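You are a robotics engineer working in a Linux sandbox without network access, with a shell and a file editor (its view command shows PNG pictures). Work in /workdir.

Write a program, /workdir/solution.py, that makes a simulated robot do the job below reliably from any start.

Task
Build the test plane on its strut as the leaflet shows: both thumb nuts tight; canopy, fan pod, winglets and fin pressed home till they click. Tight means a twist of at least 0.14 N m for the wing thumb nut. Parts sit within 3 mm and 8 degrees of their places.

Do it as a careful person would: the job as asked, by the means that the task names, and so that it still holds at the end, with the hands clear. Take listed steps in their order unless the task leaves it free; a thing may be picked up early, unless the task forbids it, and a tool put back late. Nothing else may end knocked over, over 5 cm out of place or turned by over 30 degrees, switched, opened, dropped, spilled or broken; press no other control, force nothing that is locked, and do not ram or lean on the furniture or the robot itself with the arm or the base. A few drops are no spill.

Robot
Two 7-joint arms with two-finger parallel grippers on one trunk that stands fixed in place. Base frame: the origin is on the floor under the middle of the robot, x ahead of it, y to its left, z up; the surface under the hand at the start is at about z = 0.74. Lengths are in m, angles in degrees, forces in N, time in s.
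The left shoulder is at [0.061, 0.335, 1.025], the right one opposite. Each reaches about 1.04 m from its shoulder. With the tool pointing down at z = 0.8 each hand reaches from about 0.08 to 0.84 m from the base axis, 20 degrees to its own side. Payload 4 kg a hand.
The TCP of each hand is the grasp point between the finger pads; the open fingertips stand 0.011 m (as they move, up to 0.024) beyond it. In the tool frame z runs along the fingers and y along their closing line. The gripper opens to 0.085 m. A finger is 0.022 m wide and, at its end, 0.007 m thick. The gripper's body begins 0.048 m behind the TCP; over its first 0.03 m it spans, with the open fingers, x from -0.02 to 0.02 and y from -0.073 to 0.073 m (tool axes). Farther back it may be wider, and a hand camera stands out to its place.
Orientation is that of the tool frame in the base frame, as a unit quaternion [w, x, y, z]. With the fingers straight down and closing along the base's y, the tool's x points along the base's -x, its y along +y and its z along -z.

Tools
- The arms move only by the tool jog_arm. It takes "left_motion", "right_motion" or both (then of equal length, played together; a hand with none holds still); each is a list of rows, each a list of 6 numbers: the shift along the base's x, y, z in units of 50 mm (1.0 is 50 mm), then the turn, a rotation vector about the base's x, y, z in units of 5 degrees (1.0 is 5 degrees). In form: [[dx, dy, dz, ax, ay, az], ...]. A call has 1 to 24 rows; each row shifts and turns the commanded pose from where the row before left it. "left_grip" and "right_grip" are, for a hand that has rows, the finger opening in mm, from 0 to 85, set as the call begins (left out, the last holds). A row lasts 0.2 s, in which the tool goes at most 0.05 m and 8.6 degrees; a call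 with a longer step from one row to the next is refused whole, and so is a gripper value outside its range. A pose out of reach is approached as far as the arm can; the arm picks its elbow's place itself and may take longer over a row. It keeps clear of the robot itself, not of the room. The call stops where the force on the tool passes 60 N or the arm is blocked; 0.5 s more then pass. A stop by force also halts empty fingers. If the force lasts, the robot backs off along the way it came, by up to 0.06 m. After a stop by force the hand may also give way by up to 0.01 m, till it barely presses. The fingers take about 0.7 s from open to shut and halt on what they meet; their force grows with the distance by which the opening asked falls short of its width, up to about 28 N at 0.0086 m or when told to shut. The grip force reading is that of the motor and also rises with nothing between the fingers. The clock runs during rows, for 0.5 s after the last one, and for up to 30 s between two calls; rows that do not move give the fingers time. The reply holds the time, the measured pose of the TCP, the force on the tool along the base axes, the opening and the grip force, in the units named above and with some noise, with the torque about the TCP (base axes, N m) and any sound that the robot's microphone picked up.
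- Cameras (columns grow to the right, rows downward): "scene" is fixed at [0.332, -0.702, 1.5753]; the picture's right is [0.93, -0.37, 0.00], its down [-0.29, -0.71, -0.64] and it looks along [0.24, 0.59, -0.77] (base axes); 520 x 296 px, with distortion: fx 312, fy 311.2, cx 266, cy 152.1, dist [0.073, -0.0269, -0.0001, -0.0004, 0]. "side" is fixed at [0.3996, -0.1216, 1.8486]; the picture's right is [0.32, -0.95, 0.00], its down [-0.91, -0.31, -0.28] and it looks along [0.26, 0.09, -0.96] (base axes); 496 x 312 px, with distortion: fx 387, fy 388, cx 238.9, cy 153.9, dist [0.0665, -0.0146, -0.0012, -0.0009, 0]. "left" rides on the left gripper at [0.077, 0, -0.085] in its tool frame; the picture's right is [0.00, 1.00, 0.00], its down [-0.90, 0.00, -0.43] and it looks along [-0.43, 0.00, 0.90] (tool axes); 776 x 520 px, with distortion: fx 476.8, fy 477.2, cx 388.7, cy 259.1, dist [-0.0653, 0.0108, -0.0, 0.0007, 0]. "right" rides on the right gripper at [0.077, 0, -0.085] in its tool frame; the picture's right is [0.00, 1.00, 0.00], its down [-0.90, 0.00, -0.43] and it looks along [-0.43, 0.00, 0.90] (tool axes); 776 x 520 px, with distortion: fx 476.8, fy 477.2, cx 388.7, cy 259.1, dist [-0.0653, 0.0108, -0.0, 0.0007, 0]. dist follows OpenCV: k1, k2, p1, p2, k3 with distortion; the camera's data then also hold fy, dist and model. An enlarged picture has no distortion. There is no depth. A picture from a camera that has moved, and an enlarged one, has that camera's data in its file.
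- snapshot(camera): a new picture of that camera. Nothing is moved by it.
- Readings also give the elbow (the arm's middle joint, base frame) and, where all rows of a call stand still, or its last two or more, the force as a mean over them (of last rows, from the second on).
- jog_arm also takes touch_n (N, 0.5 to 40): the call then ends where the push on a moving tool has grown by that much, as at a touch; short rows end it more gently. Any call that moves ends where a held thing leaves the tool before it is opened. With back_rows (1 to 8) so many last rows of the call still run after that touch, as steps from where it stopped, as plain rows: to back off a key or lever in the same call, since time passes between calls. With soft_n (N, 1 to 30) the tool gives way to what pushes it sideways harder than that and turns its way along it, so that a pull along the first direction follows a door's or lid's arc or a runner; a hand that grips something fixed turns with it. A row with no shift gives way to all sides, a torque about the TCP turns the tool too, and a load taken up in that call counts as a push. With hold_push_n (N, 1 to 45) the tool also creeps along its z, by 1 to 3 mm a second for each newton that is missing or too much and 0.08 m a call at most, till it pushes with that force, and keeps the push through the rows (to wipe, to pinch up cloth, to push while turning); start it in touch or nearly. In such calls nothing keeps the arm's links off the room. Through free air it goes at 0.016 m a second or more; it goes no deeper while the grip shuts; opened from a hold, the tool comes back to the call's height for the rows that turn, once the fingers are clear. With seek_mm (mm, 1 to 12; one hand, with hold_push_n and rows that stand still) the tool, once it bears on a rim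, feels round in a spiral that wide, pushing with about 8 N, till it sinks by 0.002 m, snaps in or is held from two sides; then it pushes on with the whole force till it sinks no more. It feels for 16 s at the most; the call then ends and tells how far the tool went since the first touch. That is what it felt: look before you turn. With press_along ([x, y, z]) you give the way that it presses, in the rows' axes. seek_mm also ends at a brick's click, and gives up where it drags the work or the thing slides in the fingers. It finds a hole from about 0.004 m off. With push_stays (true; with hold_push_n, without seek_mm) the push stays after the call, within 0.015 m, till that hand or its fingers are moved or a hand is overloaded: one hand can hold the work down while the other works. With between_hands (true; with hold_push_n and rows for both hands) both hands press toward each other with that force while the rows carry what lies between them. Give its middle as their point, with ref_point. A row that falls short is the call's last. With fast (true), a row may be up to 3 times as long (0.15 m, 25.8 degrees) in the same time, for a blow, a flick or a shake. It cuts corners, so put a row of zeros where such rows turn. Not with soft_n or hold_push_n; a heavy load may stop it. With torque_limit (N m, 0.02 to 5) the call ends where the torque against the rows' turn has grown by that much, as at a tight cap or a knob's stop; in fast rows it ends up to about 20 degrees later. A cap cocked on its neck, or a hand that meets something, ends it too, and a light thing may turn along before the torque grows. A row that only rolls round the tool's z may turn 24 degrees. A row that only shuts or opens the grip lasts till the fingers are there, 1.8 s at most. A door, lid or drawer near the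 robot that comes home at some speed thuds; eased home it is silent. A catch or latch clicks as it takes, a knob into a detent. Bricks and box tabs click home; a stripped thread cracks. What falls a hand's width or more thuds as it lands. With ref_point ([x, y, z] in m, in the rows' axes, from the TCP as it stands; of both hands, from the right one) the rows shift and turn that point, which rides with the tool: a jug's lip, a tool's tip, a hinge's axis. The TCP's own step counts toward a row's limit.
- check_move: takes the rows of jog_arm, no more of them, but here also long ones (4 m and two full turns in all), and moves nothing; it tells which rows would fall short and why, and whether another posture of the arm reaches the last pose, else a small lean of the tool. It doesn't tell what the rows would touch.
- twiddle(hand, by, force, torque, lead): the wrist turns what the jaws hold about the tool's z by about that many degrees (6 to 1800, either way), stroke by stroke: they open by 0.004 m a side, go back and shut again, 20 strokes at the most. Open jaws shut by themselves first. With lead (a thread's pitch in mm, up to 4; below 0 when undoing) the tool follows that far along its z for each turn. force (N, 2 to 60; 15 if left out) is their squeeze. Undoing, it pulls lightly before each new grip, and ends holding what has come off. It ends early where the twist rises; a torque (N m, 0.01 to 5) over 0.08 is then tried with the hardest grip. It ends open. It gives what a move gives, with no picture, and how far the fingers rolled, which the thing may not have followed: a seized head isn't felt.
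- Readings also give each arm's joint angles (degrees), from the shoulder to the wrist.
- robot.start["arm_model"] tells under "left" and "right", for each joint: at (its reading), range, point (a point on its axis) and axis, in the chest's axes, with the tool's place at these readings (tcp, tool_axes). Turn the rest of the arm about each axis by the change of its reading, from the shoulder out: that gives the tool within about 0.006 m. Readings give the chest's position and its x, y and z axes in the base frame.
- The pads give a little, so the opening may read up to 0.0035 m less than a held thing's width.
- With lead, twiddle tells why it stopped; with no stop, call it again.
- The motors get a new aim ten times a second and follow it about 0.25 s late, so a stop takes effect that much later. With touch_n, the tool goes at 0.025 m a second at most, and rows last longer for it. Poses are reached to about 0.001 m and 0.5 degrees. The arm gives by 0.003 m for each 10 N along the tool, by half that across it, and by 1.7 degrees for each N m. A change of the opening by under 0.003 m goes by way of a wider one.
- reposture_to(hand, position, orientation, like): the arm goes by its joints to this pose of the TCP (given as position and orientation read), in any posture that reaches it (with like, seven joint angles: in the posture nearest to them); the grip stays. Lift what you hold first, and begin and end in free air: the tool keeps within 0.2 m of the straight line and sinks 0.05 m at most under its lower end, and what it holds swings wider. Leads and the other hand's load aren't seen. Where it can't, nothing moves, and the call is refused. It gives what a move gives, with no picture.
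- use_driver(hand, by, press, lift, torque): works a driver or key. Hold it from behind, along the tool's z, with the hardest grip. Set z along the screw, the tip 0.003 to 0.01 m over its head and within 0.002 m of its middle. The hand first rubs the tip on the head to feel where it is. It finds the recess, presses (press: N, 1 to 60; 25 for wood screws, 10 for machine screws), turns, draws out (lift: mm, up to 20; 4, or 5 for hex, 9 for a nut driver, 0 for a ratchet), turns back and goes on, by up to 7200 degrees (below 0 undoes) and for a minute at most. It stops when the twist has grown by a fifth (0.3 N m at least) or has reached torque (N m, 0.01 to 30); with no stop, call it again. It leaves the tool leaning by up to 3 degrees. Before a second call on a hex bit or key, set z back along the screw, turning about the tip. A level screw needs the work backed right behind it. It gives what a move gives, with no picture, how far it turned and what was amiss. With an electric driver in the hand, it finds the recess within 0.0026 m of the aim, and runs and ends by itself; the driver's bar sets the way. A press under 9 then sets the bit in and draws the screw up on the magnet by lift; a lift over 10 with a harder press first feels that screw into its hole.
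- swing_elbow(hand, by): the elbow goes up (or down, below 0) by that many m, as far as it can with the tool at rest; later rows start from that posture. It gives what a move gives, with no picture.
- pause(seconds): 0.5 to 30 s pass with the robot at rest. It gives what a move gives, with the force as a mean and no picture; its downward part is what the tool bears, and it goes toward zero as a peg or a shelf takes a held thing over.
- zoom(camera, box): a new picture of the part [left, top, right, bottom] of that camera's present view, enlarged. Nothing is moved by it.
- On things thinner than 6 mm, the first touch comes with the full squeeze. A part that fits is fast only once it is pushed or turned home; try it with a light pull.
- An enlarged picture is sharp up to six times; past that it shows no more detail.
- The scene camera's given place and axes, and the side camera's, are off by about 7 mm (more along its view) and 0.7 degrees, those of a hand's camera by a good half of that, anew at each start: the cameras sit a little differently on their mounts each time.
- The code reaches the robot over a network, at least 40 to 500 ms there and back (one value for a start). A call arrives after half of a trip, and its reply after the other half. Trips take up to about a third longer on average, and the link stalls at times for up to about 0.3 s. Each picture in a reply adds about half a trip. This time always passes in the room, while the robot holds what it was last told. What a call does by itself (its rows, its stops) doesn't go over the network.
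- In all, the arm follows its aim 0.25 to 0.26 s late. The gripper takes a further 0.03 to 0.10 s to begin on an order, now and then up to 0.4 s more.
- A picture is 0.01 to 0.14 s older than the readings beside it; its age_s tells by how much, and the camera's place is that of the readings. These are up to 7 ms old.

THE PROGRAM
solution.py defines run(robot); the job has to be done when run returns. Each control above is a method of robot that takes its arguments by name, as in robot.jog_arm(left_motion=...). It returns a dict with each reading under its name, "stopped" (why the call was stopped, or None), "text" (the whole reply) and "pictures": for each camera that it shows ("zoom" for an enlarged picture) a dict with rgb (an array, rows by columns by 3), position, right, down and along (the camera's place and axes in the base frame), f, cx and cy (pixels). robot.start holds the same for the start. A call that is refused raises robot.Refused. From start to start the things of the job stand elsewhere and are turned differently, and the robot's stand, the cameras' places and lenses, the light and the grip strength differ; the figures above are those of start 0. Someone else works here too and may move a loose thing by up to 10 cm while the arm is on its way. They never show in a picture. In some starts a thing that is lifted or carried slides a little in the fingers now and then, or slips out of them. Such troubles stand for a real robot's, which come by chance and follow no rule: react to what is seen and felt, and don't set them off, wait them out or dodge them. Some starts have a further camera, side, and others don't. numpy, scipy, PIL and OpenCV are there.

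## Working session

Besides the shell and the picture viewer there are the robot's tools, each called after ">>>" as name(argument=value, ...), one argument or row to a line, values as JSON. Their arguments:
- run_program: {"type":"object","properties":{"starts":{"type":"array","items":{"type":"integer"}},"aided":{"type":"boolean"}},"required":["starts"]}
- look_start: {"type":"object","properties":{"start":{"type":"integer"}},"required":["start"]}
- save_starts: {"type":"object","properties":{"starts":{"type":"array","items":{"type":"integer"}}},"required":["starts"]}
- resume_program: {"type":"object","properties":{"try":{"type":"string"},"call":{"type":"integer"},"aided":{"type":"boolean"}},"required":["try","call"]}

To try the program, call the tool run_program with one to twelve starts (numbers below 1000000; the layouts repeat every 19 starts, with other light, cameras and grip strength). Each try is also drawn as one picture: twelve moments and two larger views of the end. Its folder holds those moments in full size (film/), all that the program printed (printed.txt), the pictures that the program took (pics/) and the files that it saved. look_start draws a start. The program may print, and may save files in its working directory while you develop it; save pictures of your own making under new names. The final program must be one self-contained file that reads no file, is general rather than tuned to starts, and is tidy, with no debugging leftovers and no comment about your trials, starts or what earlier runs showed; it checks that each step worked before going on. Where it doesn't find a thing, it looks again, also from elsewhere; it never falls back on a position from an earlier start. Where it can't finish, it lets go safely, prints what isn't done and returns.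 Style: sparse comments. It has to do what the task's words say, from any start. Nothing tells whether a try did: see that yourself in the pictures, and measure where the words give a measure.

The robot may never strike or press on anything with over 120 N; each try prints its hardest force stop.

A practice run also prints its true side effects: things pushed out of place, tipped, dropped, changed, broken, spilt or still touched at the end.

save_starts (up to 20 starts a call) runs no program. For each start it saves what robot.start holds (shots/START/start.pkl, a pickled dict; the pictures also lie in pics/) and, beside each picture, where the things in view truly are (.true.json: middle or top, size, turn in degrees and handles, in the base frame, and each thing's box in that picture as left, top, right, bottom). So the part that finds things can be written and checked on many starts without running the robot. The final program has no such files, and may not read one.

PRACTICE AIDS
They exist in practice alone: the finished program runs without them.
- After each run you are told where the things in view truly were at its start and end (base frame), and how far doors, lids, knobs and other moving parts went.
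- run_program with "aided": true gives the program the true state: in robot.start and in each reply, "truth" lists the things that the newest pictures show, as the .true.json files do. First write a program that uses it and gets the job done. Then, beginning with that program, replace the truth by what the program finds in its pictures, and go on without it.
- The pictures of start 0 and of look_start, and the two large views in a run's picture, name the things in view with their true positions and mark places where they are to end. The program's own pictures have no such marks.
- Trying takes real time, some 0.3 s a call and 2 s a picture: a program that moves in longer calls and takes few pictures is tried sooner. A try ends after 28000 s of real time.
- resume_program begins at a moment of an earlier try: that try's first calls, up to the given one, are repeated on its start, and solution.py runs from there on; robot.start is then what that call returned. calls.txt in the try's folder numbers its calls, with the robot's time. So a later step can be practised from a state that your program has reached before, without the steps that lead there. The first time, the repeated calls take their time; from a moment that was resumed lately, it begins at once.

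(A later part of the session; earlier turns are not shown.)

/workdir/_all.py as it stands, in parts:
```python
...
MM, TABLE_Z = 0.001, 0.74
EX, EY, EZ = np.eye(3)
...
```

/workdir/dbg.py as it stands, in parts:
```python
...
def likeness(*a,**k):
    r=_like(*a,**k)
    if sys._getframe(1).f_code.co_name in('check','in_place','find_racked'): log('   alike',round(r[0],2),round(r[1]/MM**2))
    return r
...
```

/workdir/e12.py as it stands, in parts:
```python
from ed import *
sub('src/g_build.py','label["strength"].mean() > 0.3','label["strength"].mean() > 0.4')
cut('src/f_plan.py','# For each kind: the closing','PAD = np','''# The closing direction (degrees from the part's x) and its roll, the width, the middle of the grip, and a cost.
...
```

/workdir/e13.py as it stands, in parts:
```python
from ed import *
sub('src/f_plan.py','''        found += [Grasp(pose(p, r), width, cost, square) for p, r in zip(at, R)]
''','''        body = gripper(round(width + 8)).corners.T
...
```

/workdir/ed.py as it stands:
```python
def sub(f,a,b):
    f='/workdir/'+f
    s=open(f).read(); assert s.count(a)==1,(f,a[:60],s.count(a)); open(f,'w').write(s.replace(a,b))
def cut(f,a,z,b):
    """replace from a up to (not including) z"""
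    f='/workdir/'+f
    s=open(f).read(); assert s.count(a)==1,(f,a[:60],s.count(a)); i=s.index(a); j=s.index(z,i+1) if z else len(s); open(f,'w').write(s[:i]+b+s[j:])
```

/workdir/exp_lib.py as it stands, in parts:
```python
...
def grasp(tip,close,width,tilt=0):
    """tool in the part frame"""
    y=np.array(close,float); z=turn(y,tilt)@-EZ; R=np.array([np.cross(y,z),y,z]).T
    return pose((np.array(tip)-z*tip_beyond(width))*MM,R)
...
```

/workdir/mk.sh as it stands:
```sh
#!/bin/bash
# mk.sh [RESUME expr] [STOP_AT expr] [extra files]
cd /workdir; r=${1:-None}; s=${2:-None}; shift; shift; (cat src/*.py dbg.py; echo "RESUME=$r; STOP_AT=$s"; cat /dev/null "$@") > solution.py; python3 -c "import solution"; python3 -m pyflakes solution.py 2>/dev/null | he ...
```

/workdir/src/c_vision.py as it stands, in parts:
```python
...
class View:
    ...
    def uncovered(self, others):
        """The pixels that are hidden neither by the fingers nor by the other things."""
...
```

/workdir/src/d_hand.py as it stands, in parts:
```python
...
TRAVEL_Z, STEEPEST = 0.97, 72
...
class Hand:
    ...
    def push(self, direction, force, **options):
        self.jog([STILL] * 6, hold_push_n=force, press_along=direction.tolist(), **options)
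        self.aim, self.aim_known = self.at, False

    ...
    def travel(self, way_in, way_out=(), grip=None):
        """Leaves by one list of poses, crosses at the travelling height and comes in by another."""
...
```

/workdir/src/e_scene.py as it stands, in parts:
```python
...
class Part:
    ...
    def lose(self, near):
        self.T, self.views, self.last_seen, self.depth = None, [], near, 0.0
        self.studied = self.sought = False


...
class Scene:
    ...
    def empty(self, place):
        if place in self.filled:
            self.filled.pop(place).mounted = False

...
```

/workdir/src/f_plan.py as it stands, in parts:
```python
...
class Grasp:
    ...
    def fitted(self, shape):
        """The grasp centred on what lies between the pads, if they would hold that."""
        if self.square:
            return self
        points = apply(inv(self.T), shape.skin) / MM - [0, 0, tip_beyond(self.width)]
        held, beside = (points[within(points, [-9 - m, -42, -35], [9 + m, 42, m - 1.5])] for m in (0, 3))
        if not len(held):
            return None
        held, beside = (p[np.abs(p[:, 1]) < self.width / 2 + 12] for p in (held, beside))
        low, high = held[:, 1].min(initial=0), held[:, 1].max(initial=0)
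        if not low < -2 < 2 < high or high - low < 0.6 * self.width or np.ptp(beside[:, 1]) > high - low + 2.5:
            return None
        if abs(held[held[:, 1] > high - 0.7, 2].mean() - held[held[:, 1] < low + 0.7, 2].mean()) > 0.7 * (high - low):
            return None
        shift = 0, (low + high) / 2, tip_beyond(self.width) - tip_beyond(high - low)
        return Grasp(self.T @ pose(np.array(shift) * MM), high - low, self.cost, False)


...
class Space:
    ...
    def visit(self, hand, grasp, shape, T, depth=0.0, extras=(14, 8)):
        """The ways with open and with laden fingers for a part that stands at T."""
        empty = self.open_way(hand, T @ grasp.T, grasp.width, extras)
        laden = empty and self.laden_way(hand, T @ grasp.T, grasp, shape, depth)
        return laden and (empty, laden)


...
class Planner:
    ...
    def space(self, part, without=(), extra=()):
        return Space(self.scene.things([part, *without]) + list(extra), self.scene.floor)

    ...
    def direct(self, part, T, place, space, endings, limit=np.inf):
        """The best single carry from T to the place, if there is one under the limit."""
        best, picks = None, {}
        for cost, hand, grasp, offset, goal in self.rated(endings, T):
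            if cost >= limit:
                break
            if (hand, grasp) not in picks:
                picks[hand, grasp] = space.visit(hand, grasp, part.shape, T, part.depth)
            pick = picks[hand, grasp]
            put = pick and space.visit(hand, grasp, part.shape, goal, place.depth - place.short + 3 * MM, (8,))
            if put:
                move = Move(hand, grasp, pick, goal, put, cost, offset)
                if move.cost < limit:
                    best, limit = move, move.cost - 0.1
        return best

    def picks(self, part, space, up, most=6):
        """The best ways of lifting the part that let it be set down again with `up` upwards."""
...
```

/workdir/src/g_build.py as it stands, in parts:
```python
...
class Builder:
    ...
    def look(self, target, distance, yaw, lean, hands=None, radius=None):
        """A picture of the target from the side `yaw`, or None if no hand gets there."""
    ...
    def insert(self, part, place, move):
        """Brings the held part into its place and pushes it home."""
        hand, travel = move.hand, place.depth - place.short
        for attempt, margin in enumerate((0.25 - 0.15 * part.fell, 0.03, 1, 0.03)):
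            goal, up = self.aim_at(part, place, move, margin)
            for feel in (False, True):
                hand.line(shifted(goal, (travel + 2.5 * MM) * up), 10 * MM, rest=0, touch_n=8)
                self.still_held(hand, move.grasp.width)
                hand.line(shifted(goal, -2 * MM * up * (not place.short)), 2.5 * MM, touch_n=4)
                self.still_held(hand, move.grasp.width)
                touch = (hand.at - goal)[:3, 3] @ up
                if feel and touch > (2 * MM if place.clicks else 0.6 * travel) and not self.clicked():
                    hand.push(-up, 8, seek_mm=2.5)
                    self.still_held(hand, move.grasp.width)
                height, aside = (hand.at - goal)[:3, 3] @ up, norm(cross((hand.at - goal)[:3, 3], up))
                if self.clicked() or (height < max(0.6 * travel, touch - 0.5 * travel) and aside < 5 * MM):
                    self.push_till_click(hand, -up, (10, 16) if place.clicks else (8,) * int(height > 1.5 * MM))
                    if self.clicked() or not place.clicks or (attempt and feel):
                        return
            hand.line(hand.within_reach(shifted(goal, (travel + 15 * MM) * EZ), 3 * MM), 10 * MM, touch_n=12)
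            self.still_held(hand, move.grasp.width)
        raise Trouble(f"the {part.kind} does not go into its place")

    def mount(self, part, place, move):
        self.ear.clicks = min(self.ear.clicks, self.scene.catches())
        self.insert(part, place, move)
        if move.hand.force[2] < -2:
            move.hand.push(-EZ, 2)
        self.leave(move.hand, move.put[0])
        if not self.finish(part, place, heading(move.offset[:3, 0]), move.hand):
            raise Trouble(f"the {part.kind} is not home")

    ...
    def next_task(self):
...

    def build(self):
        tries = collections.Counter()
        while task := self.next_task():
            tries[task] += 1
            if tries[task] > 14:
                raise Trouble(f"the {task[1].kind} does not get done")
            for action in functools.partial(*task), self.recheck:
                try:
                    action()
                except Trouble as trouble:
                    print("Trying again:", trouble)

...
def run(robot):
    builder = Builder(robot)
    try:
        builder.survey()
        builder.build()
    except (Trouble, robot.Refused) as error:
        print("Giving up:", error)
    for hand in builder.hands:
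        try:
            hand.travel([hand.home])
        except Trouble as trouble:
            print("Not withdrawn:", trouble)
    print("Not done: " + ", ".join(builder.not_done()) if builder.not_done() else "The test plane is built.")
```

```bash
cd /workdir && sed -n 368,442p runs/035_start65/log.txt | cut -c1-210; grep -n -A14 'MOVE tailplane' runs/02[2-9]_start{2,21,8}/log.txt 2>/dev/null | cut -c1-220 | head -60
```

```text
-- state 227
#228 t564 jog_ l motion=9 grip=85.0 -> [580.8 400.7 962.3] tilt5 F [-0.7, -0.8, -0.3] w85.1 J [  7. -67.]
#229 t566 repo l  -> [579.  401.7 969.7] tilt5 F [-0.2, 0.4, 0.1] w85.1 J [  0. -70.]
#230 t568 jog_ l motion=4 -> [578.3 401.7 881.4] tilt5 F [0.2, -0.1, 0.8] w85.1 J [  0. -69.]
#231 picture v231 zoom
#232 t573 jog_ l motion=24 grip=85.0 -> [570.2 335.8 969.3] tilt5 F [0.7, -0.1, -0.5] w85.1 J [-36.  62.]
#233 t574 jog_ l motion=2 grip=85.0 -> [569.7 329.2 969.2] tilt5 F [0.2, 0.5, -0.2] w85.1 J [-40.  75.]
#234 t577 repo l  -> [569.3 328.4 969.8] tilt5 F [0.3, 0.8, -0.3] w85.1 J [ 1. 93.]
#235 t578 jog_ l motion=4 -> [568.7 328.5 882.3] tilt5 F [-0.6, 0.0, -0.3] w85.1 J [ 0. 92.]
#236 picture v236 zoom
   fit either_end tailplane score 0.89 n597 moved [-0.4 -0.3 -1.5] [-0.6 -6.6  0.1]
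   fit either_end tailplane score 0.53 n593 moved [-0.  0.  0.] [-0.1 -0.  -0.1]
== MOVE tailplane left mount w40 sqTrue tilt 25/10 cost 1.1 from [573.8 365.5 748.4] [ 82.4 -22.9  -0. ] to [ 625.5 -140.7  819.9] [90.1  0.  -0. ]
#237 t583 jog_ l motion=15 grip=48.0 -> [554.6 329.2 969.7] tilt25 F [0.2, -0.2, 1.3] w48.0 J [30. -7.]
#238 t585 repo l  -> [554.4 329.6 969.9] tilt25 F [-1.4, -0.3, 0.3] w48.0 J [  1. -21.]
#239 t587 jog_ l motion=6 -> [553.5 328.  839. ] tilt25 F [0.4, -0.9, -0.2] w48.0 J [  6. -34.]
#240 picture v240 zoom
   fit check tailplane score 0.79 n847 moved [-0.1  0.  -0.1] [ 0.  0. -0.]
   alike 0.93 4571
#241 t590 jog_ l touch_n=4 motion=9 -> [569.1 353.9 779. ] tilt25 F [0.9, 0.2, 0.2] w48.0 J [ 10. -36.]
#242 t591 jog_ l touch_n=4 motion=2 -> [569.8 355.1 774.8] tilt25 F [0.1, 0.0, 0.3] w48.0 J [ 10. -37.]
#243 t593 jog_ l motion=3 grip=0.0 -> [570.2 354.5 775.1] tilt25 F [-0.2, -0.4, 1.9] w0.0 J [ 10. -37.]
#244 t594 jog_ l motion=1 grip=48.0 -> [570.2 354.7 774.4] tilt25 F [0.4, -0.2, -0.3] w48.3 J [ 10. -37.]
#245 t596 jog_ l motion=6 -> [554.4 330.  838.6] tilt25 F [-0.2, 0.1, 0.3] w48.3 J [  6. -33.]
!! TROUBLE the fingers missed the tailplane
!! step the fingers missed the tailplane
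-- state 245
#246 t598 jog_ l motion=8 grip=85.0 -> [576.  364.2 968.7] tilt15 F [0.1, 0.1, 0.3] w85.0 J [-6.  3.]
#247 t600 jog_ l motion=3 -> [575.4 364.3 933. ] tilt15 F [-0.8, 0.0, 0.3] w85.0 J [-6.  3.]
#248 picture v248 wide
  sightings tailplane 2 0 [] true ([0.571, 0.363, 0.75], -112.0, 21)
#249 t603 jog_ l motion=14 grip=85.0 -> [573.9 415.9 969.9] tilt0 F [-1.2, -0.4, 1.1] w85.0 J [ 16. -74.]
#250 t605 jog_ l motion=3 -> [572.5 416.9 926.4] tilt0 F [0.1, 0.8, -0.7] w85.0 J [ 15. -73.]
#251 picture v251 wide
  recognise tailplane 2 () {} False 0.4s
  sightings tailplane 2 2 [[570.0, 361.0, 742.0]] true ([0.571, 0.363, 0.75], -112.0, 21)
  guesses [570. 361. 742.] [[0.83, 0.83], [0.95, 0.94]] 0.8s
#252 t607 jog_ l motion=3 grip=85.0 -> [570.3 398.  970.5] tilt5 F [0.3, -0.7, -0.7] w85.0 J [ 14. -72.]
#253 t609 jog_ l motion=4 -> [570.1 400.  886.4] tilt5 F [-0.3, 0.9, -0.2] w85.0 J [ 13. -69.]
#254 picture v254 zoom
#255 t614 jog_ l motion=24 grip=85.0 -> [570.9 331.9 970.8] tilt5 F [-0.5, -0.4, 0.6] w85.0 J [-22.  61.]
#256 t615 jog_ l motion=2 grip=85.0 -> [570.4 325.  971.2] tilt5 F [-0.8, 0.8, -0.1] w85.0 J [-27.  73.]
#257 t617 repo l  -> [570.7 324.9 969.9] tilt5 F [-0.6, 0.5, 1.3] w85.0 J [-2. 84.]
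#258 t619 jog_ l motion=4 -> [571.1 323.1 887.2] tilt5 F [-0.1, 0.1, -0.2] w85.0 J [-1. 83.]
#259 picture v259 zoom
  sightings tailplane 2 2 [[571.0, 362.0, 747.0]] true ([0.571, 0.363, 0.75], -112.0, 21)
  guesses [571. 362. 747.] [[0.84, 0.82], [0.92, 0.85]] 1.0s
== FOUND tailplane [571.  362.9 750.3] up [0.36 0.   0.93] tilt 21 score 0.89 alike 0.97 6.2s true ([0.571, 0.363, 0.75], -112.0, 21)
#260 t631 jog_ l motion=23 grip=85.0 -> [585.1 398.7 969.7] tilt5 F [0.3, 0.6, 0.2] w85.0 J [ 34. -43.]
#261 t633 repo l  -> [585.2 398.  969.8] tilt5 F [-0.1, -0.6, 0.1] w85.0 J [ -0. -58.]
#262 t635 jog_ l motion=5 -> [584.4 398.5 878.5] tilt5 F [0.2, 0.2, 0.5] w85.0 J [  0. -56.]
#263 picture v263 zoom
#264 t641 jog_ l motion=24 grip=85.0 -> [559.8 335.1 969.6] tilt5 F [-0.5, 0.4, -0.6] w85.0 J [-37.  75.]
#265 t642 jog_ l motion=2 grip=85.0 -> [557.4 329.3 969.3] tilt5 F [-0.2, -0.9, -0.9] w85.0 J [-41.  88.]
#266 t644 repo l  -> [557.9 328.8 969.4] tilt5 F [0.3, 0.5, 1.1] w85.0 J [ -2. 106.]
#267 t646 jog_ l motion=5 -> [557.1 328.  878.6] tilt5 F [0.2, 0.2, -0.2] w85.0 J [ -2. 104.]
#268 picture v268 zoom
   fit either_end tailplane score 0.89 n678 moved [ 0.  -0.   0.2] [-0.  -0.1 -0. ]
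   fit either_end tailplane score 0.56 n622 moved [-0.  0. -0.] [-0.  -0.  -0.1]
== MOVE tailplane left relay w40 sqTrue tilt 32/25 cost 2.3 from [571.3 363.6 748.4] [ 68.5 -21.2   0. ] to [380.   0. 740.] [90.  0.  0.]
#269 t651 jog_ l motion=16 grip=48.0 -> [614.1 310.7 969.3] tilt33 F [-0.1, 0.6, 0.6] w47.7 J [26. 14.]
#270 t653 repo l  -> [614.1 310.9 969.8] tilt33 F [-0.2, 0.6, 0.7] w47.7 J [-0.  5.]
#271 t655 jog_ l motion=6 -> [614.6 311.1 833.5] tilt33 F [0.4, 0.4, -1.0] w47.7 J [-0. -2.]
#272 picture v272 zoom
   fit check tailplane score 0.82 n981 moved [-0.3 -0.  -0.2] [-0.1  0.1  0.1]
   alike 0.66 3255
#273 t659 jog_ l touch_n=4 motion=9 -> [596.3 341.  780.2] tilt32 F [-0.2, 0.4, 0.3] w47.7 J [ 0. -4.]
#274 t660 jog_ l touch_n=4 motion=2 -> [595.3 342.7 775. ] tilt32 F [-0.2, 0.5, 0.7] w47.7 J [ 0. -4.]
#275 t662 jog_ l motion=3 grip=0.0 -> [595.3 342.7 775.2] tilt32 F [0.3, 0.0, 0.7] w0.1 J [ 0. -4.]
#276 t663 jog_ l motion=1 grip=48.0 -> [595.3 342.7 775.2] tilt32 F [0.0, -0.5, -0.2] w47.8 J [ 0. -4.]
#277 t665 jog_ l motion=6 -> [614.9 311.5 834.3] tilt32 F [0.0, 0.5, 0.1] w47.8 J [ 0. -2.]
!! TROUBLE the fingers missed the tailplane
!! step the fingers missed the tailplane
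-- state 277
#278 t667 jog_ l motion=10 grip=85.0 -> [573.  363.6 969.4] tilt15 F [-1.2, -0.1, 0.4] w85.2 J [-6.  2.]
```

```bash
cd /workdir && grep -n -B12 -A14 'pop' runs/035_start58/log.txt | cut -c1-230; sed -n 176,232p runs/035_start63/log.txt | cut -c1-200
```

```text
703-#454 t1109 jog_ r touch_n=4 motion=9 -> [ 636.5 -293.5  805.1] tilt0 F [-0.8, -0.8, -0.3] w18.5 J [ 2. 88.]
704-#455 t1110 jog_ r touch_n=4 motion=2 -> [ 635.4 -292.7  799.8] tilt1 F [-0.9, -0.6, 0.0] w18.5 J [ 2. 88.]
705-#456 t1111 jog_ r motion=1 -> [ 636.6 -292.4  799.9] tilt1 F [0.4, 0.3, -0.1] w18.5 J [ 2. 88.]
706-#457 t1112 jog_ r motion=1 -> [ 635.6 -290.4  799.9] tilt1 F [-0.8, 0.8, -0.1] w18.5 J [ 2. 88.]
707-#458 t1114 jog_ r motion=3 grip=0.0 -> [ 635.5 -290.5  799. ] tilt0 F [-0.7, 0.2, 1.1] w3.9 J [ 2. 88.]
708-#459 t1117 jog_ r motion=11 -> [ 676.7 -195.2  969.3] tilt0 F [0.3, 1.1, -0.6] w3.9 J [ 3. 79.]
709-#460 t1118 jog_ r motion=4 -> [ 676.2 -195.8  899.4] tilt0 F [1.0, -0.5, 0.1] w3.9 J [ 2. 79.]
710-#461 picture v461 zoom
711-   hold fin  [ 0.3  0.2 -0. ] [0. 0. 0.] true ([0.6, -0.2, 0.3], 0, 0)
712-   fit aligned tailplane score 0.93 n324 moved [ 0.9 -0.1  0.2] [-0. -0. -0.]
713-#462 t1120 jog_ r touch_n=8 motion=2 -> [ 675.8 -196.   882.2] tilt0 F [0.0, -0.3, -0.5] w3.9 J [ 2. 79.]
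714-#463 t1122 jog_ r touch_n=4 motion=8 -> [ 675.1 -195.8  866.6] tilt0 F [2.1, 1.5, -5.7] w3.9 J [ 2. 79.] heard: snap stopped in row 7 (right hand): TOUCH; 
715:#464 t1124 jog_ r hold_push_n=2 press_along=[-0.0, -0.0, -1.0] motion=6 -> [ 675.5 -195.9  869.7] tilt0 F [0.7, 1.9, 0.8] w3.9 J [ 2. 79.] heard: pop
716-#465 t1126 jog_ r motion=1 grip=12.0 -> [ 675.9 -197.   869.9] tilt0 F [0.0, 0.3, -0.6] w12.2 J [ 2. 79.]
717-#466 t1128 jog_ r motion=6 -> [ 675.5 -196.8  940.7] tilt0 F [0.5, -0.2, 0.2] w12.2 J [ 1. 79.]
718-#467 t1131 jog_ r motion=14 grip=85.0 -> [ 593.3 -197.   970.6] tilt35 F [0.1, 1.0, -0.2] w85.2 J [ -9. 129.]
719-#468 t1133 repo r  -> [ 592.1 -196.1  969.5] tilt35 F [0.2, 0.3, 0.1] w85.2 J [ -0. 137.]
720-#469 t1134 jog_ r motion=3 -> [ 593.  -195.5  933.3] tilt35 F [0.2, -0.3, -0.1] w85.2 J [  5. 131.]
721-#470 picture v470 zoom
722-   fit aligned tailplane score 0.95 n123 moved [ 0.9  0.  -0. ] [0. 0. 0.]
723-   fit in_place fin score 0.89 n286 moved [0.1 2.2 1. ] [2.9 0.1 0.1]
724-   fit in_place fin score 0.95 n286 moved [ 0.2  0.6 -1.3] [ 0.3 -0.  -0. ]
725-   fit in_place fin score 0.37 n293 moved [-0.2  0.  -0.6] [-0.   0.1  0. ]
726-   fit in_place fin score 0.31 n299 moved [-0.5  0.1 -0.4] [0.1 0.1 0. ]
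727-   alike 0.86 2022
728-#471 t1140 jog_ r motion=24 grip=85.0 -> [ 691.8 -203.4  968.5] tilt6 F [0.1, -0.6, -0.8] w85.2 J [21.  6.]
729-#472 t1141 jog_ r motion=1 grip=85.0 -> [ 695.9 -203.4  970.8] tilt6 F [0.4, 0.9, -0.8] w85.2 J [22. -0.]
#106 t257 jog_ r touch_n=4 motion=9 -> [ 675.5 -114.3  860. ] tilt0 F [-0.3, -1.0, 0.1] w12.0 J [-1. 71.] stopped in row 5 (right hand): TOUCH; 
#107 t258 jog_ r touch_n=8 motion=1 -> [ 675.5 -114.2  865.1] tilt0 F [0.6, -0.5, 0.4] w12.0 J [-1. 71.]
#108 t259 jog_ r touch_n=4 motion=9 -> [ 675.6 -114.6  859.8] tilt0 F [-0.8, -1.0, 0.5] w12.0 J [-1. 71.] stopped in row 5 (right hand): TOUCH; 
#109 t278 jog_ r hold_push_n=8 press_along=[0.0, -0.0, -1.0] seek_mm=2.5 motion=6 -> [ 674.9 -116.   847.4] tilt2 F [-8.2, 1.3, 9.4] w12.0 J [-2. 71.] the right tool went since the first touch: [-0.00
#110 t279 jog_ r motion=1 grip=20.0 -> [ 675.1 -116.2  847.1] tilt2 F [-0.1, -0.1, 0.5] w19.9 J [-2. 71.]
#111 t281 jog_ r motion=6 -> [ 679.1 -120.3  911.7] tilt1 F [0.6, -0.5, -0.3] w19.9 J [-2. 71.]
#112 picture v112 zoom
   fit aligned joined score 0.82 n135 moved [ 0.3 -0.3  0. ] [-0. -0. -0.]
   fit in_place servo score 0.82 n198 moved [-0.3 -0.1  0.3] [-0.   0.3  0. ]
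   fit in_place servo score 0.83 n213 moved [ 0.4 -0.2 -0.8] [-0.   0.1  0.1]
   fit in_place servo score 0.65 n217 moved [-0.1 -0.2 -0.1] [-0.  -0.   0.2]
   fit in_place servo score 0.59 n220 moved [ 0.3 -0.1 -0.6] [0.  0.3 0.1]
   alike 0.94 447
== SITS servo [-0.3 -0.1  0.3] [ 0.   0.3 -0. ] ([0.675, -0.116, 0.82], -90.0, 0)
== DONE servo
-- state 112
== MOVE servo right mount w12 sqTrue tilt 5/5 cost 0.6 from [ 258.3 -118.1  740. ] [90.3 -0.  -0. ] to [ 674.9 -152.1  805. ] [90.1  0.  -0. ]
#113 t286 jog_ r motion=12 grip=26.0 -> [ 261.9 -113.4  965.6] tilt5 F [-0.6, 0.3, 1.0] w25.9 J [-12.  36.]
#114 t288 repo r  -> [ 258.4 -108.3  970.3] tilt5 F [-0.8, 0.1, 0.4] w25.9 J [-2. 37.]
#115 t289 jog_ r motion=5 -> [ 258.8 -109.7  852.4] tilt5 F [0.5, 0.0, 0.6] w25.9 J [-2. 34.]
#116 picture v116 zoom
   fit check servo score 0.34 n244 moved [ 1.8 -0.3 -0. ] [-0.   0.  -0.5]
   alike 0.18 441
!! TROUBLE the servo has moved
!! step the servo has moved
-- state 116
#117 t295 jog_ r motion=5 grip=85.0 -> [259.8 -65.7 970.5] tilt0 F [0.3, 1.2, 0.0] w85.2 J [-6. 36.]
#118 t296 jog_ r motion=3 -> [258.3 -66.4 926.5] tilt0 F [-0.1, -0.3, 1.1] w85.2 J [-2. 36.]
#119 picture v119 wide
  sightings servo 0 0 [] true ([0.675, -0.116, 0.82], -90.0, 0)
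#120 t304 jog_ r motion=24 grip=85.0 -> [ 259.3 -165.3  970.5] tilt0 F [0.3, -0.2, -0.6] w85.2 J [   7. -122.]
#121 t305 jog_ r motion=1 grip=85.0 -> [ 258.5 -169.6  970.4] tilt0 F [-1.3, 0.2, -0.3] w85.2 J [   7. -129.]
#122 t306 jog_ r motion=3 -> [ 258.2 -170.5  927.6] tilt0 F [-0.1, -1.0, -1.2] w85.2 J [   7. -128.]
#123 picture v123 wide
  sightings servo 0 0 [] true ([0.675, -0.116, 0.82], -90.0, 0)
#124 t312 jog_ r motion=14 grip=85.0 -> [ 416.8 -488.7 1052.7] tilt20 F [-1.4, -0.6, 0.2] w85.2 J [74. -4.]
#125 t317 repo r  -> [ 416.7 -490.3 1053.1] tilt20 F [-0.4, 0.1, 0.1] w85.2 J [12. 39.]
#126 picture v126 wide
  sightings servo 6 0 [] true ([0.675, -0.116, 0.82], -90.0, 0)
#127 t320 jog_ r motion=5 grip=85.0 -> [ 497.2 -331.4 1053.1] tilt20 F [0.8, -0.2, 0.3] w85.2 J [-3.  0.]
#128 picture v128 wide
  sightings servo 8 6 [] true ([0.675, -0.116, 0.82], -90.0, 0)
#129 t324 jog_ r motion=7 grip=85.0 -> [ 767.9 -360.1 1053.2] tilt20 F [-0.5, 0.7, 0.3] w85.2 J [-1.  3.]
#130 picture v130 wide
  sightings servo 14 14 [[714.0, -562.0, 766.0]] true ([0.675, -0.116, 0.82], -90.0, 0)
  guesses [ 714. -562.  766.] [[0.52, 0.51], [0.59, 0.54]] 1.8s
#131 t331 jog_ r motion=12 grip=85.0 -> [ 707.  -536.2  969.1] tilt5 F [0.1, -0.2, -0.3] w85.2 J [ -7. 104.]
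#132 t333 jog_ r motion=5 -> [ 715.4 -539.4  870.8] tilt5 F [0.9, 0.4, 0.5] w85.2 J [ -7. 103.]
#133 picture v133 zoom
#134 t339 jog_ r motion=24 grip=85.0 -> [ 700.2 -575.7  970.3] tilt6 F [0.3, -0.4, -0.2] w85.2 J [  0. -52.]
#135 t340 jog_ r motion=2 grip=85.0 -> [ 699.8 -579.7  971.7] tilt6 F [0.0, 0.5, 0.5] w85.2 J [  2. -66.]
#136 t342 jog_ r motion=5 -> [ 706.9 -581.2  873.2] tilt6 F [-0.7, 0.3, -0.5] w85.2 J [  2. -65.]
#137 picture v137 zoom
  sightings servo 2 2 [[710.0, -561.0, 757.0]] true ([0.675, -0.116, 0.82], -90.0, 0)
  guesses [ 710. -561.  757.] [[0.59, 0.5], [0.56, 0.53]] 2.0s
== FOUND servo [ 709.2 -560.1  755. ] up [-0. -0.  1.] tilt 0 score 0.74 alike 0.66 11.1s true ([0.709, -0.56, 0.755], -45.0, 0)
== MOVE servo right mount w12 sqTrue tilt 0/0 cost 0.2 from [ 709.2 -560.1  740.2] [136.   0.  -0.] to [ 674.9 -152.1  805. ] [90.1  0.  -0. ]
```

```bash
cd /workdir && python3 - <<'E'
from ed import *
F='src/f_plan.py'
sub(F,'''        """The grasp centred on what lies between the pads, if they would hold that."""
        if self.square:
            return self
        points''','''        """The grasp centred on what lies between the pads, if they would hold that."""
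        points''')
sub(F,'''        if not len(held):
            return None
        held, beside''','''        if not len(held) or np.ptp(held[:, 1]) < 0.6 * self.width:
            return None
        if self.square:
            return self
        held, beside''')
sub(F,'''                picks[hand, grasp] = space.visit(hand, grasp, part.shape, T, part.depth)''','''                picks[hand, grasp] = grasp.fitted(part.shape) and space.visit(hand, grasp, part.shape, T, part.depth)''')
E
cat allplan.sh; cp plan.txt plan_old.txt 2>/dev/null; ls *.txt; time bash allplan.sh
```

```text
python3 -c "import dev"
timeout 560 python3 sim_plan.py 0,1,2,3,4,5,6,7,8 > /tmp/a.txt 2>&1 &
timeout 560 python3 sim_plan.py 9,10,11,12,13,14,15,16,17,18 > /tmp/b.txt 2>&1; wait; cat /tmp/a.txt /tmp/b.txt
0 10s servo r>relay w12 30/30 c1.2 | fan pod r>relay w50 0/0 c1.3 skew | tailplane r w40 15/15 c1.6 | winglet r w22 27/27 c1.8
1 10s receiver r>relay w23 0/0 c1.5 skew | tailplane l w40 20/20 c1.7 | fan pod r>relay w30 0/0 c0.0 | thumb nut r>relay w20 15/15 c0.5 | winglet r w22 27/27 c1.8
2 8s canopy l>relay w38 14/14 c1.9 skew | tailplane l>relay w35 33/33 c2.7 skew | thumb nut l>relay w20 15/15 c0.5
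3 7s thumb nut l>relay w20 0/0 c0.0 | winglet r w4 35/35 c1.6
4 9s receiver r w24 35/35 c1.9 | servo r>relay w32 10/10 c1.5 | tailplane l>relay w40 0/0 c0.6 | thumb nut r>relay w20 0/0 c0.0 | fan pod r>relay w30 0/0 c0.1
5 6s nose weight r>relay w22 10/10 c1.0* | battery r>relay w44 10/10 c0.8 | receiver r>relay w14 5/5 c0.6 | winglet r w22 30/30 c2.0
6 5s tailplane l>relay w40 0/0 c0.6 | winglet r w22 27/27 c1.8
7 13s servo r>relay w12 40/40 c1.9* | tailplane l>relay w40 10/10 c0.3 | thumb nut r>relay w20 0/0 c0.0 | winglet r w22 25/25 c1.8
8 4s nose weight r>relay w24 30/30 c2.3 skew | tailplane l>relay w44 13/13 c2.2 skew | winglet l w4 30/30 c1.7
9 5s nose weight r>relay w22 0/0 c0.2
10 13s winglet l w4 30/30 c1.7
11 6s fan pod r>relay w30 10/10 c0.3 | winglet l w4 30/30 c1.7
12 3s battery r w23 30/30 c1.5 | winglet r w22 30/30 c2.0
13 9s thumb nut r>relay w20 0/0 c0.0
14 8s battery r>relay w44 15/15 c2.2* | receiver r>relay w14 0/0 c0.4 | winglet r w4 35/35 c1.6
15 7s servo r>relay w32 15/15 c1.7 | thumb nut r>relay w20 0/0 c0.4 | winglet r w22 27/27 c1.8 | fan pod r>relay w41 15/15 c0.8
16 13s servo r>relay w11 14/14 c4.3 skew | fan pod r>relay w35 10/10 c1.3 skew | winglet r w22 27/27 c1.8
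17 2s winglet r w22 27/27 c1.8
18 7s thumb nut l>relay w20 0/0 c0.0 | winglet l w4 30/30 c1.7ls: cannot access '*.txt': No such file or directory

real	1m16.435s
user	2m24.668s
sys	0m0.796s
```

```bash
cd /workdir && python3 - <<'E'
from ed import *
G='src/g_build.py'
sub(G,'''        if move.hand.force[2] < -2:
            move.hand.push(-EZ, 2)
''','')
sub(G,'''and aside < 5 * MM):
''','''and aside < 5 * MM):
                    if hand.force @ up < -2:
                        hand.push(-up, 2)
''')
sub(G,'''    def build(self):
        tries = collections.Counter()
        while task := self.next_task():
''','''    def inspect(self):
        """Looks over the finished plane; gives a new task if a part has gone from it."""
        view = self.look(self.scene.plane[:3, 3], 0.38, 0, 0)
        for place, part in list(self.scene.filled.items()) if view else ():
            if place.clicks or part.kind == "aerial":
                alike, area = likeness([(view, view.uncovered([]))], part.shape, part.T, False)
                if area > 100 * MM ** 2 and alike < 0.15:
                    self.scene.empty(place)
                    part.lose(part.centre)
        return self.next_task()

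    def build(self):
        tries = collections.Counter()
        while task := self.next_task() or self.inspect():
''')
sub(G,'''        try:
            hand.travel([hand.home])
        except''','''        try:
            if hand.at[2, 3] < TRAVEL_Z + 0.05:
                hand.travel([hand.home])
        except''')
sub('dbg.py',"in('check','in_place','find_racked')","in('check','in_place','find_racked','inspect')")
E
./mk.sh None None
```

```text
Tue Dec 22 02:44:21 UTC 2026
```

>>> run_program(
  starts=[59,65,62,64,66,67],
  aided=true,
)

```text
start 59: the program ran to its end; ended at 1362 s after 628 calls; force stops 0; side effects: none; picture: runs/036_start59/film.png
truly, at the start (base frame, m): nose weight middle [0.757, 0.115, 0.751], turned -5.0 degrees; flight battery middle [0.601, 0.069, 0.755], turned -9.0 degrees; receiver middle [0.727, 0.057, 0.755], turned 129.0 degrees; tail servo middle [0.356, 0.082, 0.755], turned -99.0 degrees; tail servo middle [0.498, 0.296, 0.755], turned -128.0 degrees; main wing middle [0.471, 0.498, 0.752], turned 127.0 degrees; tailplane middle [0.667, 0.771, 0.753], turned -64.0 degrees; aerial middle [0.715, 0.165, 0.776], turned -90.0 degrees; canopy middle [0.7, 0.555, 0.752], turned -87.0 degrees; fan pod middle [0.512, -0.006, 0.763], turned -36.0 degrees; tail fin middle [0.585, 0.163, 0.779], turned -90.0 degrees; wing thumb nut middle [0.727, 0.275, 0.746], turned 143.0 degrees; wing thumb nut middle [0.662, 0.314, 0.746], turned 157.0 degrees; winglet middle [0.63, 0.161, 0.77], turned -90.0 degrees; winglet middle [0.673, 0.161, 0.77], turned -90.0 degrees; scanner base middle [0.6, -0.48, 0.767], turned -90.0 degrees
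truly, at the end (base frame, m): nose weight middle [0.625, 0.567, 0.824], turned 90.0 degrees; flight battery middle [0.625, 0.533, 0.821], turned 90.0 degrees; receiver middle [0.625, 0.499, 0.821], turned -90.0 degrees; tail servo middle [0.625, 0.348, 0.82], turned -89.0 degrees; tail servo middle [0.625, 0.384, 0.82], turned -90.0 degrees; main wing middle [0.625, 0.441, 0.831], turned -90.0 degrees; tailplane middle [0.625, 0.26, 0.822], turned -90.0 degrees; aerial middle [0.625, 0.323, 0.838], turned -104.0 degrees; canopy middle [0.625, 0.533, 0.832], turned -90.0 degrees; fan pod middle [0.625, 0.443, 0.857], turned -90.0 degrees; tail fin middle [0.625, 0.258, 0.847], turned -89.0 degrees; wing thumb nut middle [0.663, 0.444, 0.835], turned -130.0 degrees; wing thumb nut middle [0.587, 0.444, 0.835], turned -134.0 degrees; winglet middle [0.484, 0.437, 0.843], turned -90.0 degrees; winglet middle [0.766, 0.437, 0.843], turned -90.0 degrees; leaflet middle [0.904, 0.43, 0.873], turned -90.0 degrees
The test plane is built.
sim time 1362.3 calls 628 pictures 109 cpu 122

start 65: the program ran to its end; ended at 333 s after 148 calls; force stops 0; side effects: none; picture: runs/036_start65/film.png
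truly, at the start (base frame, m): nose weight middle [0.861, -0.191, 0.751], turned 38.0 degrees; flight battery middle [0.444, -0.424, 0.755], turned 86.0 degrees; receiver middle [0.546, -0.383, 0.755], turned 44.0 degrees; tail servo middle [0.453, -0.109, 0.755], turned -81.0 degrees; tail servo middle [0.646, -0.42, 0.755], turned 66.0 degrees; main wing middle [0.718, 0.181, 0.76], turned 1.0 degrees; tailplane middle [0.573, 0.364, 0.75], turned -98.0 degrees; aerial middle [0.715, -0.235, 0.776], turned -90.0 degrees; canopy middle [0.451, 0.16, 0.752], turned 180.0 degrees; fan pod middle [0.398, -0.126, 0.763], turned -107.0 degrees; tail fin middle [0.585, -0.237, 0.779], turned -90.0 degrees; wing thumb nut middle [0.505, -0.122, 0.746], turned 107.0 degrees; wing thumb nut middle [0.485, 0.096, 0.746], turned 96.0 degrees; winglet middle [0.63, -0.238, 0.77], turned -90.0 degrees; winglet middle [0.673, -0.238, 0.77], turned -90.0 degrees; leaflet middle [0.879, 0.091, 0.873], turned -86.0 degrees
truly, at the end (base frame, m): nose weight middle [0.939, -0.183, 0.747], turned 49.0 degrees; flight battery middle [0.444, -0.424, 0.755], turned 86.0 degrees; receiver middle [0.546, -0.383, 0.755], turned 44.0 degrees; tail servo middle [0.453, -0.109, 0.755], turned -81.0 degrees; tail servo middle [0.646, -0.42, 0.755], turned 66.0 degrees; main wing middle [0.718, 0.181, 0.76], turned 1.0 degrees; tailplane middle [0.573, 0.364, 0.75], turned -98.0 degrees; canopy middle [0.451, 0.16, 0.752], turned 180.0 degrees; fan pod middle [0.398, -0.126, 0.763], turned -107.0 degrees; tail fin middle [0.585, -0.237, 0.779], turned -90.0 degrees; wing thumb nut middle [0.505, -0.122, 0.746], turned 107.0 degrees; wing thumb nut middle [0.485, 0.096, 0.746], turned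 96.0 degrees; winglet middle [0.63, -0.238, 0.77], turned -90.0 degrees; winglet middle [0.673, -0.238, 0.77], turned -90.0 degrees; leaflet middle [0.879, 0.091, 0.873], turned -86.0 degrees
stopped on purpose
sim time 333.2 calls 148 pictures 44 cpu 46

start 62: the program ran to its end; ended at 1210 s after 505 calls; force stops 0; side effects: none; picture: runs/036_start62/film.png
truly, at the start (base frame, m): nose weight middle [0.707, -0.117, 0.751], turned 133.0 degrees; flight battery middle [0.748, -0.025, 0.755], turned -73.0 degrees; receiver middle [0.645, -0.126, 0.755], turned -30.0 degrees; tail servo middle [0.556, -0.325, 0.755], turned 93.0 degrees; tail servo middle [0.653, -0.315, 0.755], turned 83.0 degrees; main wing middle [0.542, 0.311, 0.761], turned 98.0 degrees; tailplane middle [0.562, 0.442, 0.742], turned -75.0 degrees; aerial middle [0.765, -0.185, 0.776], turned -90.0 degrees; canopy middle [0.576, -0.009, 0.752], turned 57.0 degrees; fan pod middle [0.497, -0.269, 0.763], turned -74.0 degrees; tail fin middle [0.635, -0.187, 0.779], turned -90.0 degrees; wing thumb nut middle [0.404, -0.169, 0.746], turned -173.0 degrees; wing thumb nut middle [0.719, 0.187, 0.746], turned 112.0 degrees; winglet middle [0.68, -0.189, 0.77], turned -90.0 degrees; winglet middle [0.723, -0.189, 0.77], turned -90.0 degrees
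truly, at the end (base frame, m): flight battery middle [0.675, 0.183, 0.821], turned -90.0 degrees; receiver middle [0.675, 0.149, 0.821], turned -90.0 degrees; tail servo middle [0.675, 0.034, 0.82], turned -90.0 degrees; tail servo middle [0.675, -0.002, 0.82], turned -90.0 degrees; main wing middle [0.675, 0.09, 0.831], turned -90.0 degrees; tailplane middle [0.675, -0.09, 0.822], turned -90.0 degrees; aerial middle [0.675, -0.027, 0.838], turned -90.0 degrees; canopy middle [0.675, 0.183, 0.832], turned -90.0 degrees; fan pod middle [0.675, 0.092, 0.857], turned -90.0 degrees; tail fin middle [0.675, -0.092, 0.847], turned -90.0 degrees; wing thumb nut middle [0.637, 0.094, 0.835], turned -104.0 degrees; wing thumb nut middle [0.713, 0.094, 0.835], turned -75.0 degrees; winglet middle [0.816, 0.086, 0.843], turned -91.0 degrees; winglet middle [0.534, 0.087, 0.843], turned -90.0 degrees; leaflet middle [0.935, 0.211, 0.873], turned -96.0 degrees
The test plane is built.
sim time 1209.9 calls 505 pictures 84 cpu 67

start 64: the program ran to its end; ended at 1110 s after 494 calls; force stops 0; side effects: none; picture: runs/036_start64/film.png
truly, at the start (base frame, m): nose weight middle [0.724, -0.563, 0.751], turned 15.0 degrees; flight battery middle [0.599, -0.507, 0.755], turned 41.0 degrees; receiver middle [0.527, -0.279, 0.755], turned 83.0 degrees; tail servo middle [0.713, -0.211, 0.755], turned -1.0 degrees; tail servo middle [0.706, -0.304, 0.755], turned 84.0 degrees; main wing middle [0.675, 0.155, 0.766], turned -90.0 degrees; tailplane middle [0.649, 0.258, 0.756], turned -93.0 degrees; aerial middle [0.765, -0.385, 0.776], turned -90.0 degrees; canopy middle [0.415, -0.043, 0.752], turned 137.0 degrees; fan pod middle [0.513, -0.53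, 0.763], turned -102.0 degrees; tail fin middle [0.635, -0.387, 0.779], turned -90.0 degrees; wing thumb nut middle [0.561, -0.091, 0.746], turned -27.0 degrees; wing thumb nut middle [0.77, -0.17, 0.746], turned 55.0 degrees; winglet middle [0.68, -0.389, 0.77], turned -90.0 degrees; winglet middle [0.723, -0.389, 0.77], turned -90.0 degrees
truly, at the end (base frame, m): nose weight middle [0.675, 0.017, 0.824], turned 90.0 degrees; flight battery middle [0.675, -0.017, 0.821], turned 90.0 degrees; receiver middle [0.675, -0.051, 0.821], turned 91.0 degrees; tail servo middle [0.675, -0.202, 0.82], turned -90.0 degrees; tail servo middle [0.675, -0.166, 0.82], turned -90.0 degrees; main wing middle [0.675, -0.109, 0.831], turned -90.0 degrees; tailplane middle [0.675, -0.29, 0.822], turned -90.0 degrees; aerial middle [0.675, -0.227, 0.838], turned -90.0 degrees; canopy middle [0.675, -0.017, 0.832], turned -90.0 degrees; fan pod middle [0.675, -0.107, 0.857], turned -90.0 degrees; tail fin middle [0.675, -0.292, 0.847], turned -90.0 degrees; wing thumb nut middle [0.637, -0.106, 0.835], turned 44.0 degrees; wing thumb nut middle [0.713, -0.106, 0.835], turned -40.0 degrees; winglet middle [0.534, -0.113, 0.843], turned -90.0 degrees; winglet middle [0.816, -0.113, 0.843], turned -90.0 degrees; leaflet middle [0.966, -0.119, 0.873], turned -91.0 degrees
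The test plane is built.
sim time 1109.6 calls 494 pictures 75 cpu 70

start 66: the program ran to its end; ended at 852 s after 411 calls; force stops 0; side effects: none; picture: runs/036_start66/film.png
truly, at the start (base frame, m): nose weight middle [0.66, -0.318, 0.751], turned 7.0 degrees; flight battery middle [0.727, -0.01, 0.755], turned -115.0 degrees; receiver middle [0.578, -0.312, 0.755], turned -128.0 degrees; tail servo middle [0.762, -0.196, 0.755], turned -129.0 degrees; tail servo middle [0.37, 0.013, 0.755], turned -72.0 degrees; main wing middle [0.625, 0.405, 0.766], turned -90.0 degrees; tailplane middle [0.649, 0.544, 0.742], turned -117.0 degrees; aerial middle [0.715, -0.135, 0.776], turned -90.0 degrees; canopy middle [0.479, 0.024, 0.752], turned -33.0 degrees; fan pod middle [0.516, 0.248, 0.763], turned -57.0 degrees; tail fin middle [0.585, -0.137, 0.779], turned -90.0 degrees; wing thumb nut middle [0.373, -0.139, 0.746], turned -109.0 degrees; wing thumb nut middle [0.728, 0.196, 0.746], turned 90.0 degrees; winglet middle [0.63, -0.138, 0.77], turned -90.0 degrees; winglet middle [0.673, -0.138, 0.77], turned -90.0 degrees; sensor board middle [0.55, -0.565, 0.761], turned -90.0 degrees
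truly, at the end (base frame, m): nose weight middle [0.625, 0.267, 0.824], turned 90.0 degrees; flight battery middle [0.625, 0.232, 0.821], turned -91.0 degrees; receiver middle [0.625, 0.199, 0.821], turned 90.0 degrees; tail servo middle [0.625, 0.049, 0.82], turned -90.0 degrees; tail servo middle [0.625, 0.084, 0.82], turned -90.0 degrees; main wing middle [0.626, 0.14, 0.831], turned -90.0 degrees; tailplane middle [0.625, -0.04, 0.822], turned -90.0 degrees; aerial middle [0.625, 0.024, 0.838], turned -90.0 degrees; canopy middle [0.625, 0.233, 0.832], turned -90.0 degrees; fan pod middle [0.626, 0.142, 0.857], turned -90.0 degrees; tail fin middle [0.625, -0.042, 0.847], turned -90.0 degrees; wing thumb nut middle [0.663, 0.144, 0.835], turned -65.0 degrees; wing thumb nut middle [0.587, 0.144, 0.835], turned 157.0 degrees; winglet middle [0.485, 0.136, 0.843], turned -90.0 degrees; winglet middle [0.767, 0.137, 0.843], turned -90.0 degrees; leaflet middle [0.897, 0.145, 0.873], turned -87.0 degrees
The test plane is built.
sim time 851.4 calls 411 pictures 66 cpu 50

start 67: the program ran to its end; ended at 503 s after 220 calls; force stops 0; side effects: none; picture: runs/036_start67/film.png
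truly, at the start (base frame, m): nose weight middle [0.718, -0.301, 0.751], turned -71.0 degrees; flight battery middle [0.384, -0.16, 0.755], turned -47.0 degrees; receiver middle [0.745, -0.365, 0.755], turned 5.0 degrees; tail servo middle [0.759, -0.108, 0.755], turned 36.0 degrees; tail servo middle [0.376, -0.299, 0.755], turned -105.0 degrees; main wing middle [0.67, 0.201, 0.752], turned 130.0 degrees; tailplane middle [0.511, 0.409, 0.742], turned -67.0 degrees; aerial middle [0.715, -0.235, 0.776], turned -90.0 degrees; canopy middle [0.387, 0.165, 0.752], turned 107.0 degrees; fan pod middle [0.557, -0.079, 0.763], turned 139.0 degrees; tail fin middle [0.585, -0.237, 0.779], turned -90.0 degrees; wing thumb nut middle [0.649, -0.169, 0.746], turned -138.0 degrees; wing thumb nut middle [0.798, -0.305, 0.746], turned 34.0 degrees; winglet middle [0.63, -0.238, 0.77], turned -90.0 degrees; winglet middle [0.673, -0.238, 0.77], turned -90.0 degrees
truly, at the end (base frame, m): nose weight middle [0.625, 0.167, 0.824], turned 90.0 degrees; receiver middle [0.625, 0.099, 0.821], turned 90.0 degrees; tail servo middle [0.625, -0.052, 0.82], turned -90.0 degrees; tail servo middle [0.625, -0.016, 0.82], turned -90.0 degrees; main wing middle [0.67, 0.201, 0.752], turned 130.0 degrees; tailplane middle [0.742, -0.083, 0.742], turned 20.0 degrees; canopy middle [0.625, 0.133, 0.832], turned -90.0 degrees; fan pod middle [0.557, -0.079, 0.763], turned 139.0 degrees; tail fin middle [0.585, -0.237, 0.779], turned -90.0 degrees; wing thumb nut middle [0.649, -0.169, 0.746], turned -138.0 degrees; wing thumb nut middle [0.798, -0.305, 0.746], turned 34.0 degrees; winglet middle [0.63, -0.238, 0.77], turned -90.0 degrees; winglet middle [0.673, -0.238, 0.77], turned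 -90.0 degrees; leaflet middle [0.904, 0.03, 0.873], turned -90.0 degrees
stopped on purpose
sim time 502.9 calls 220 pictures 48 cpu 57
```

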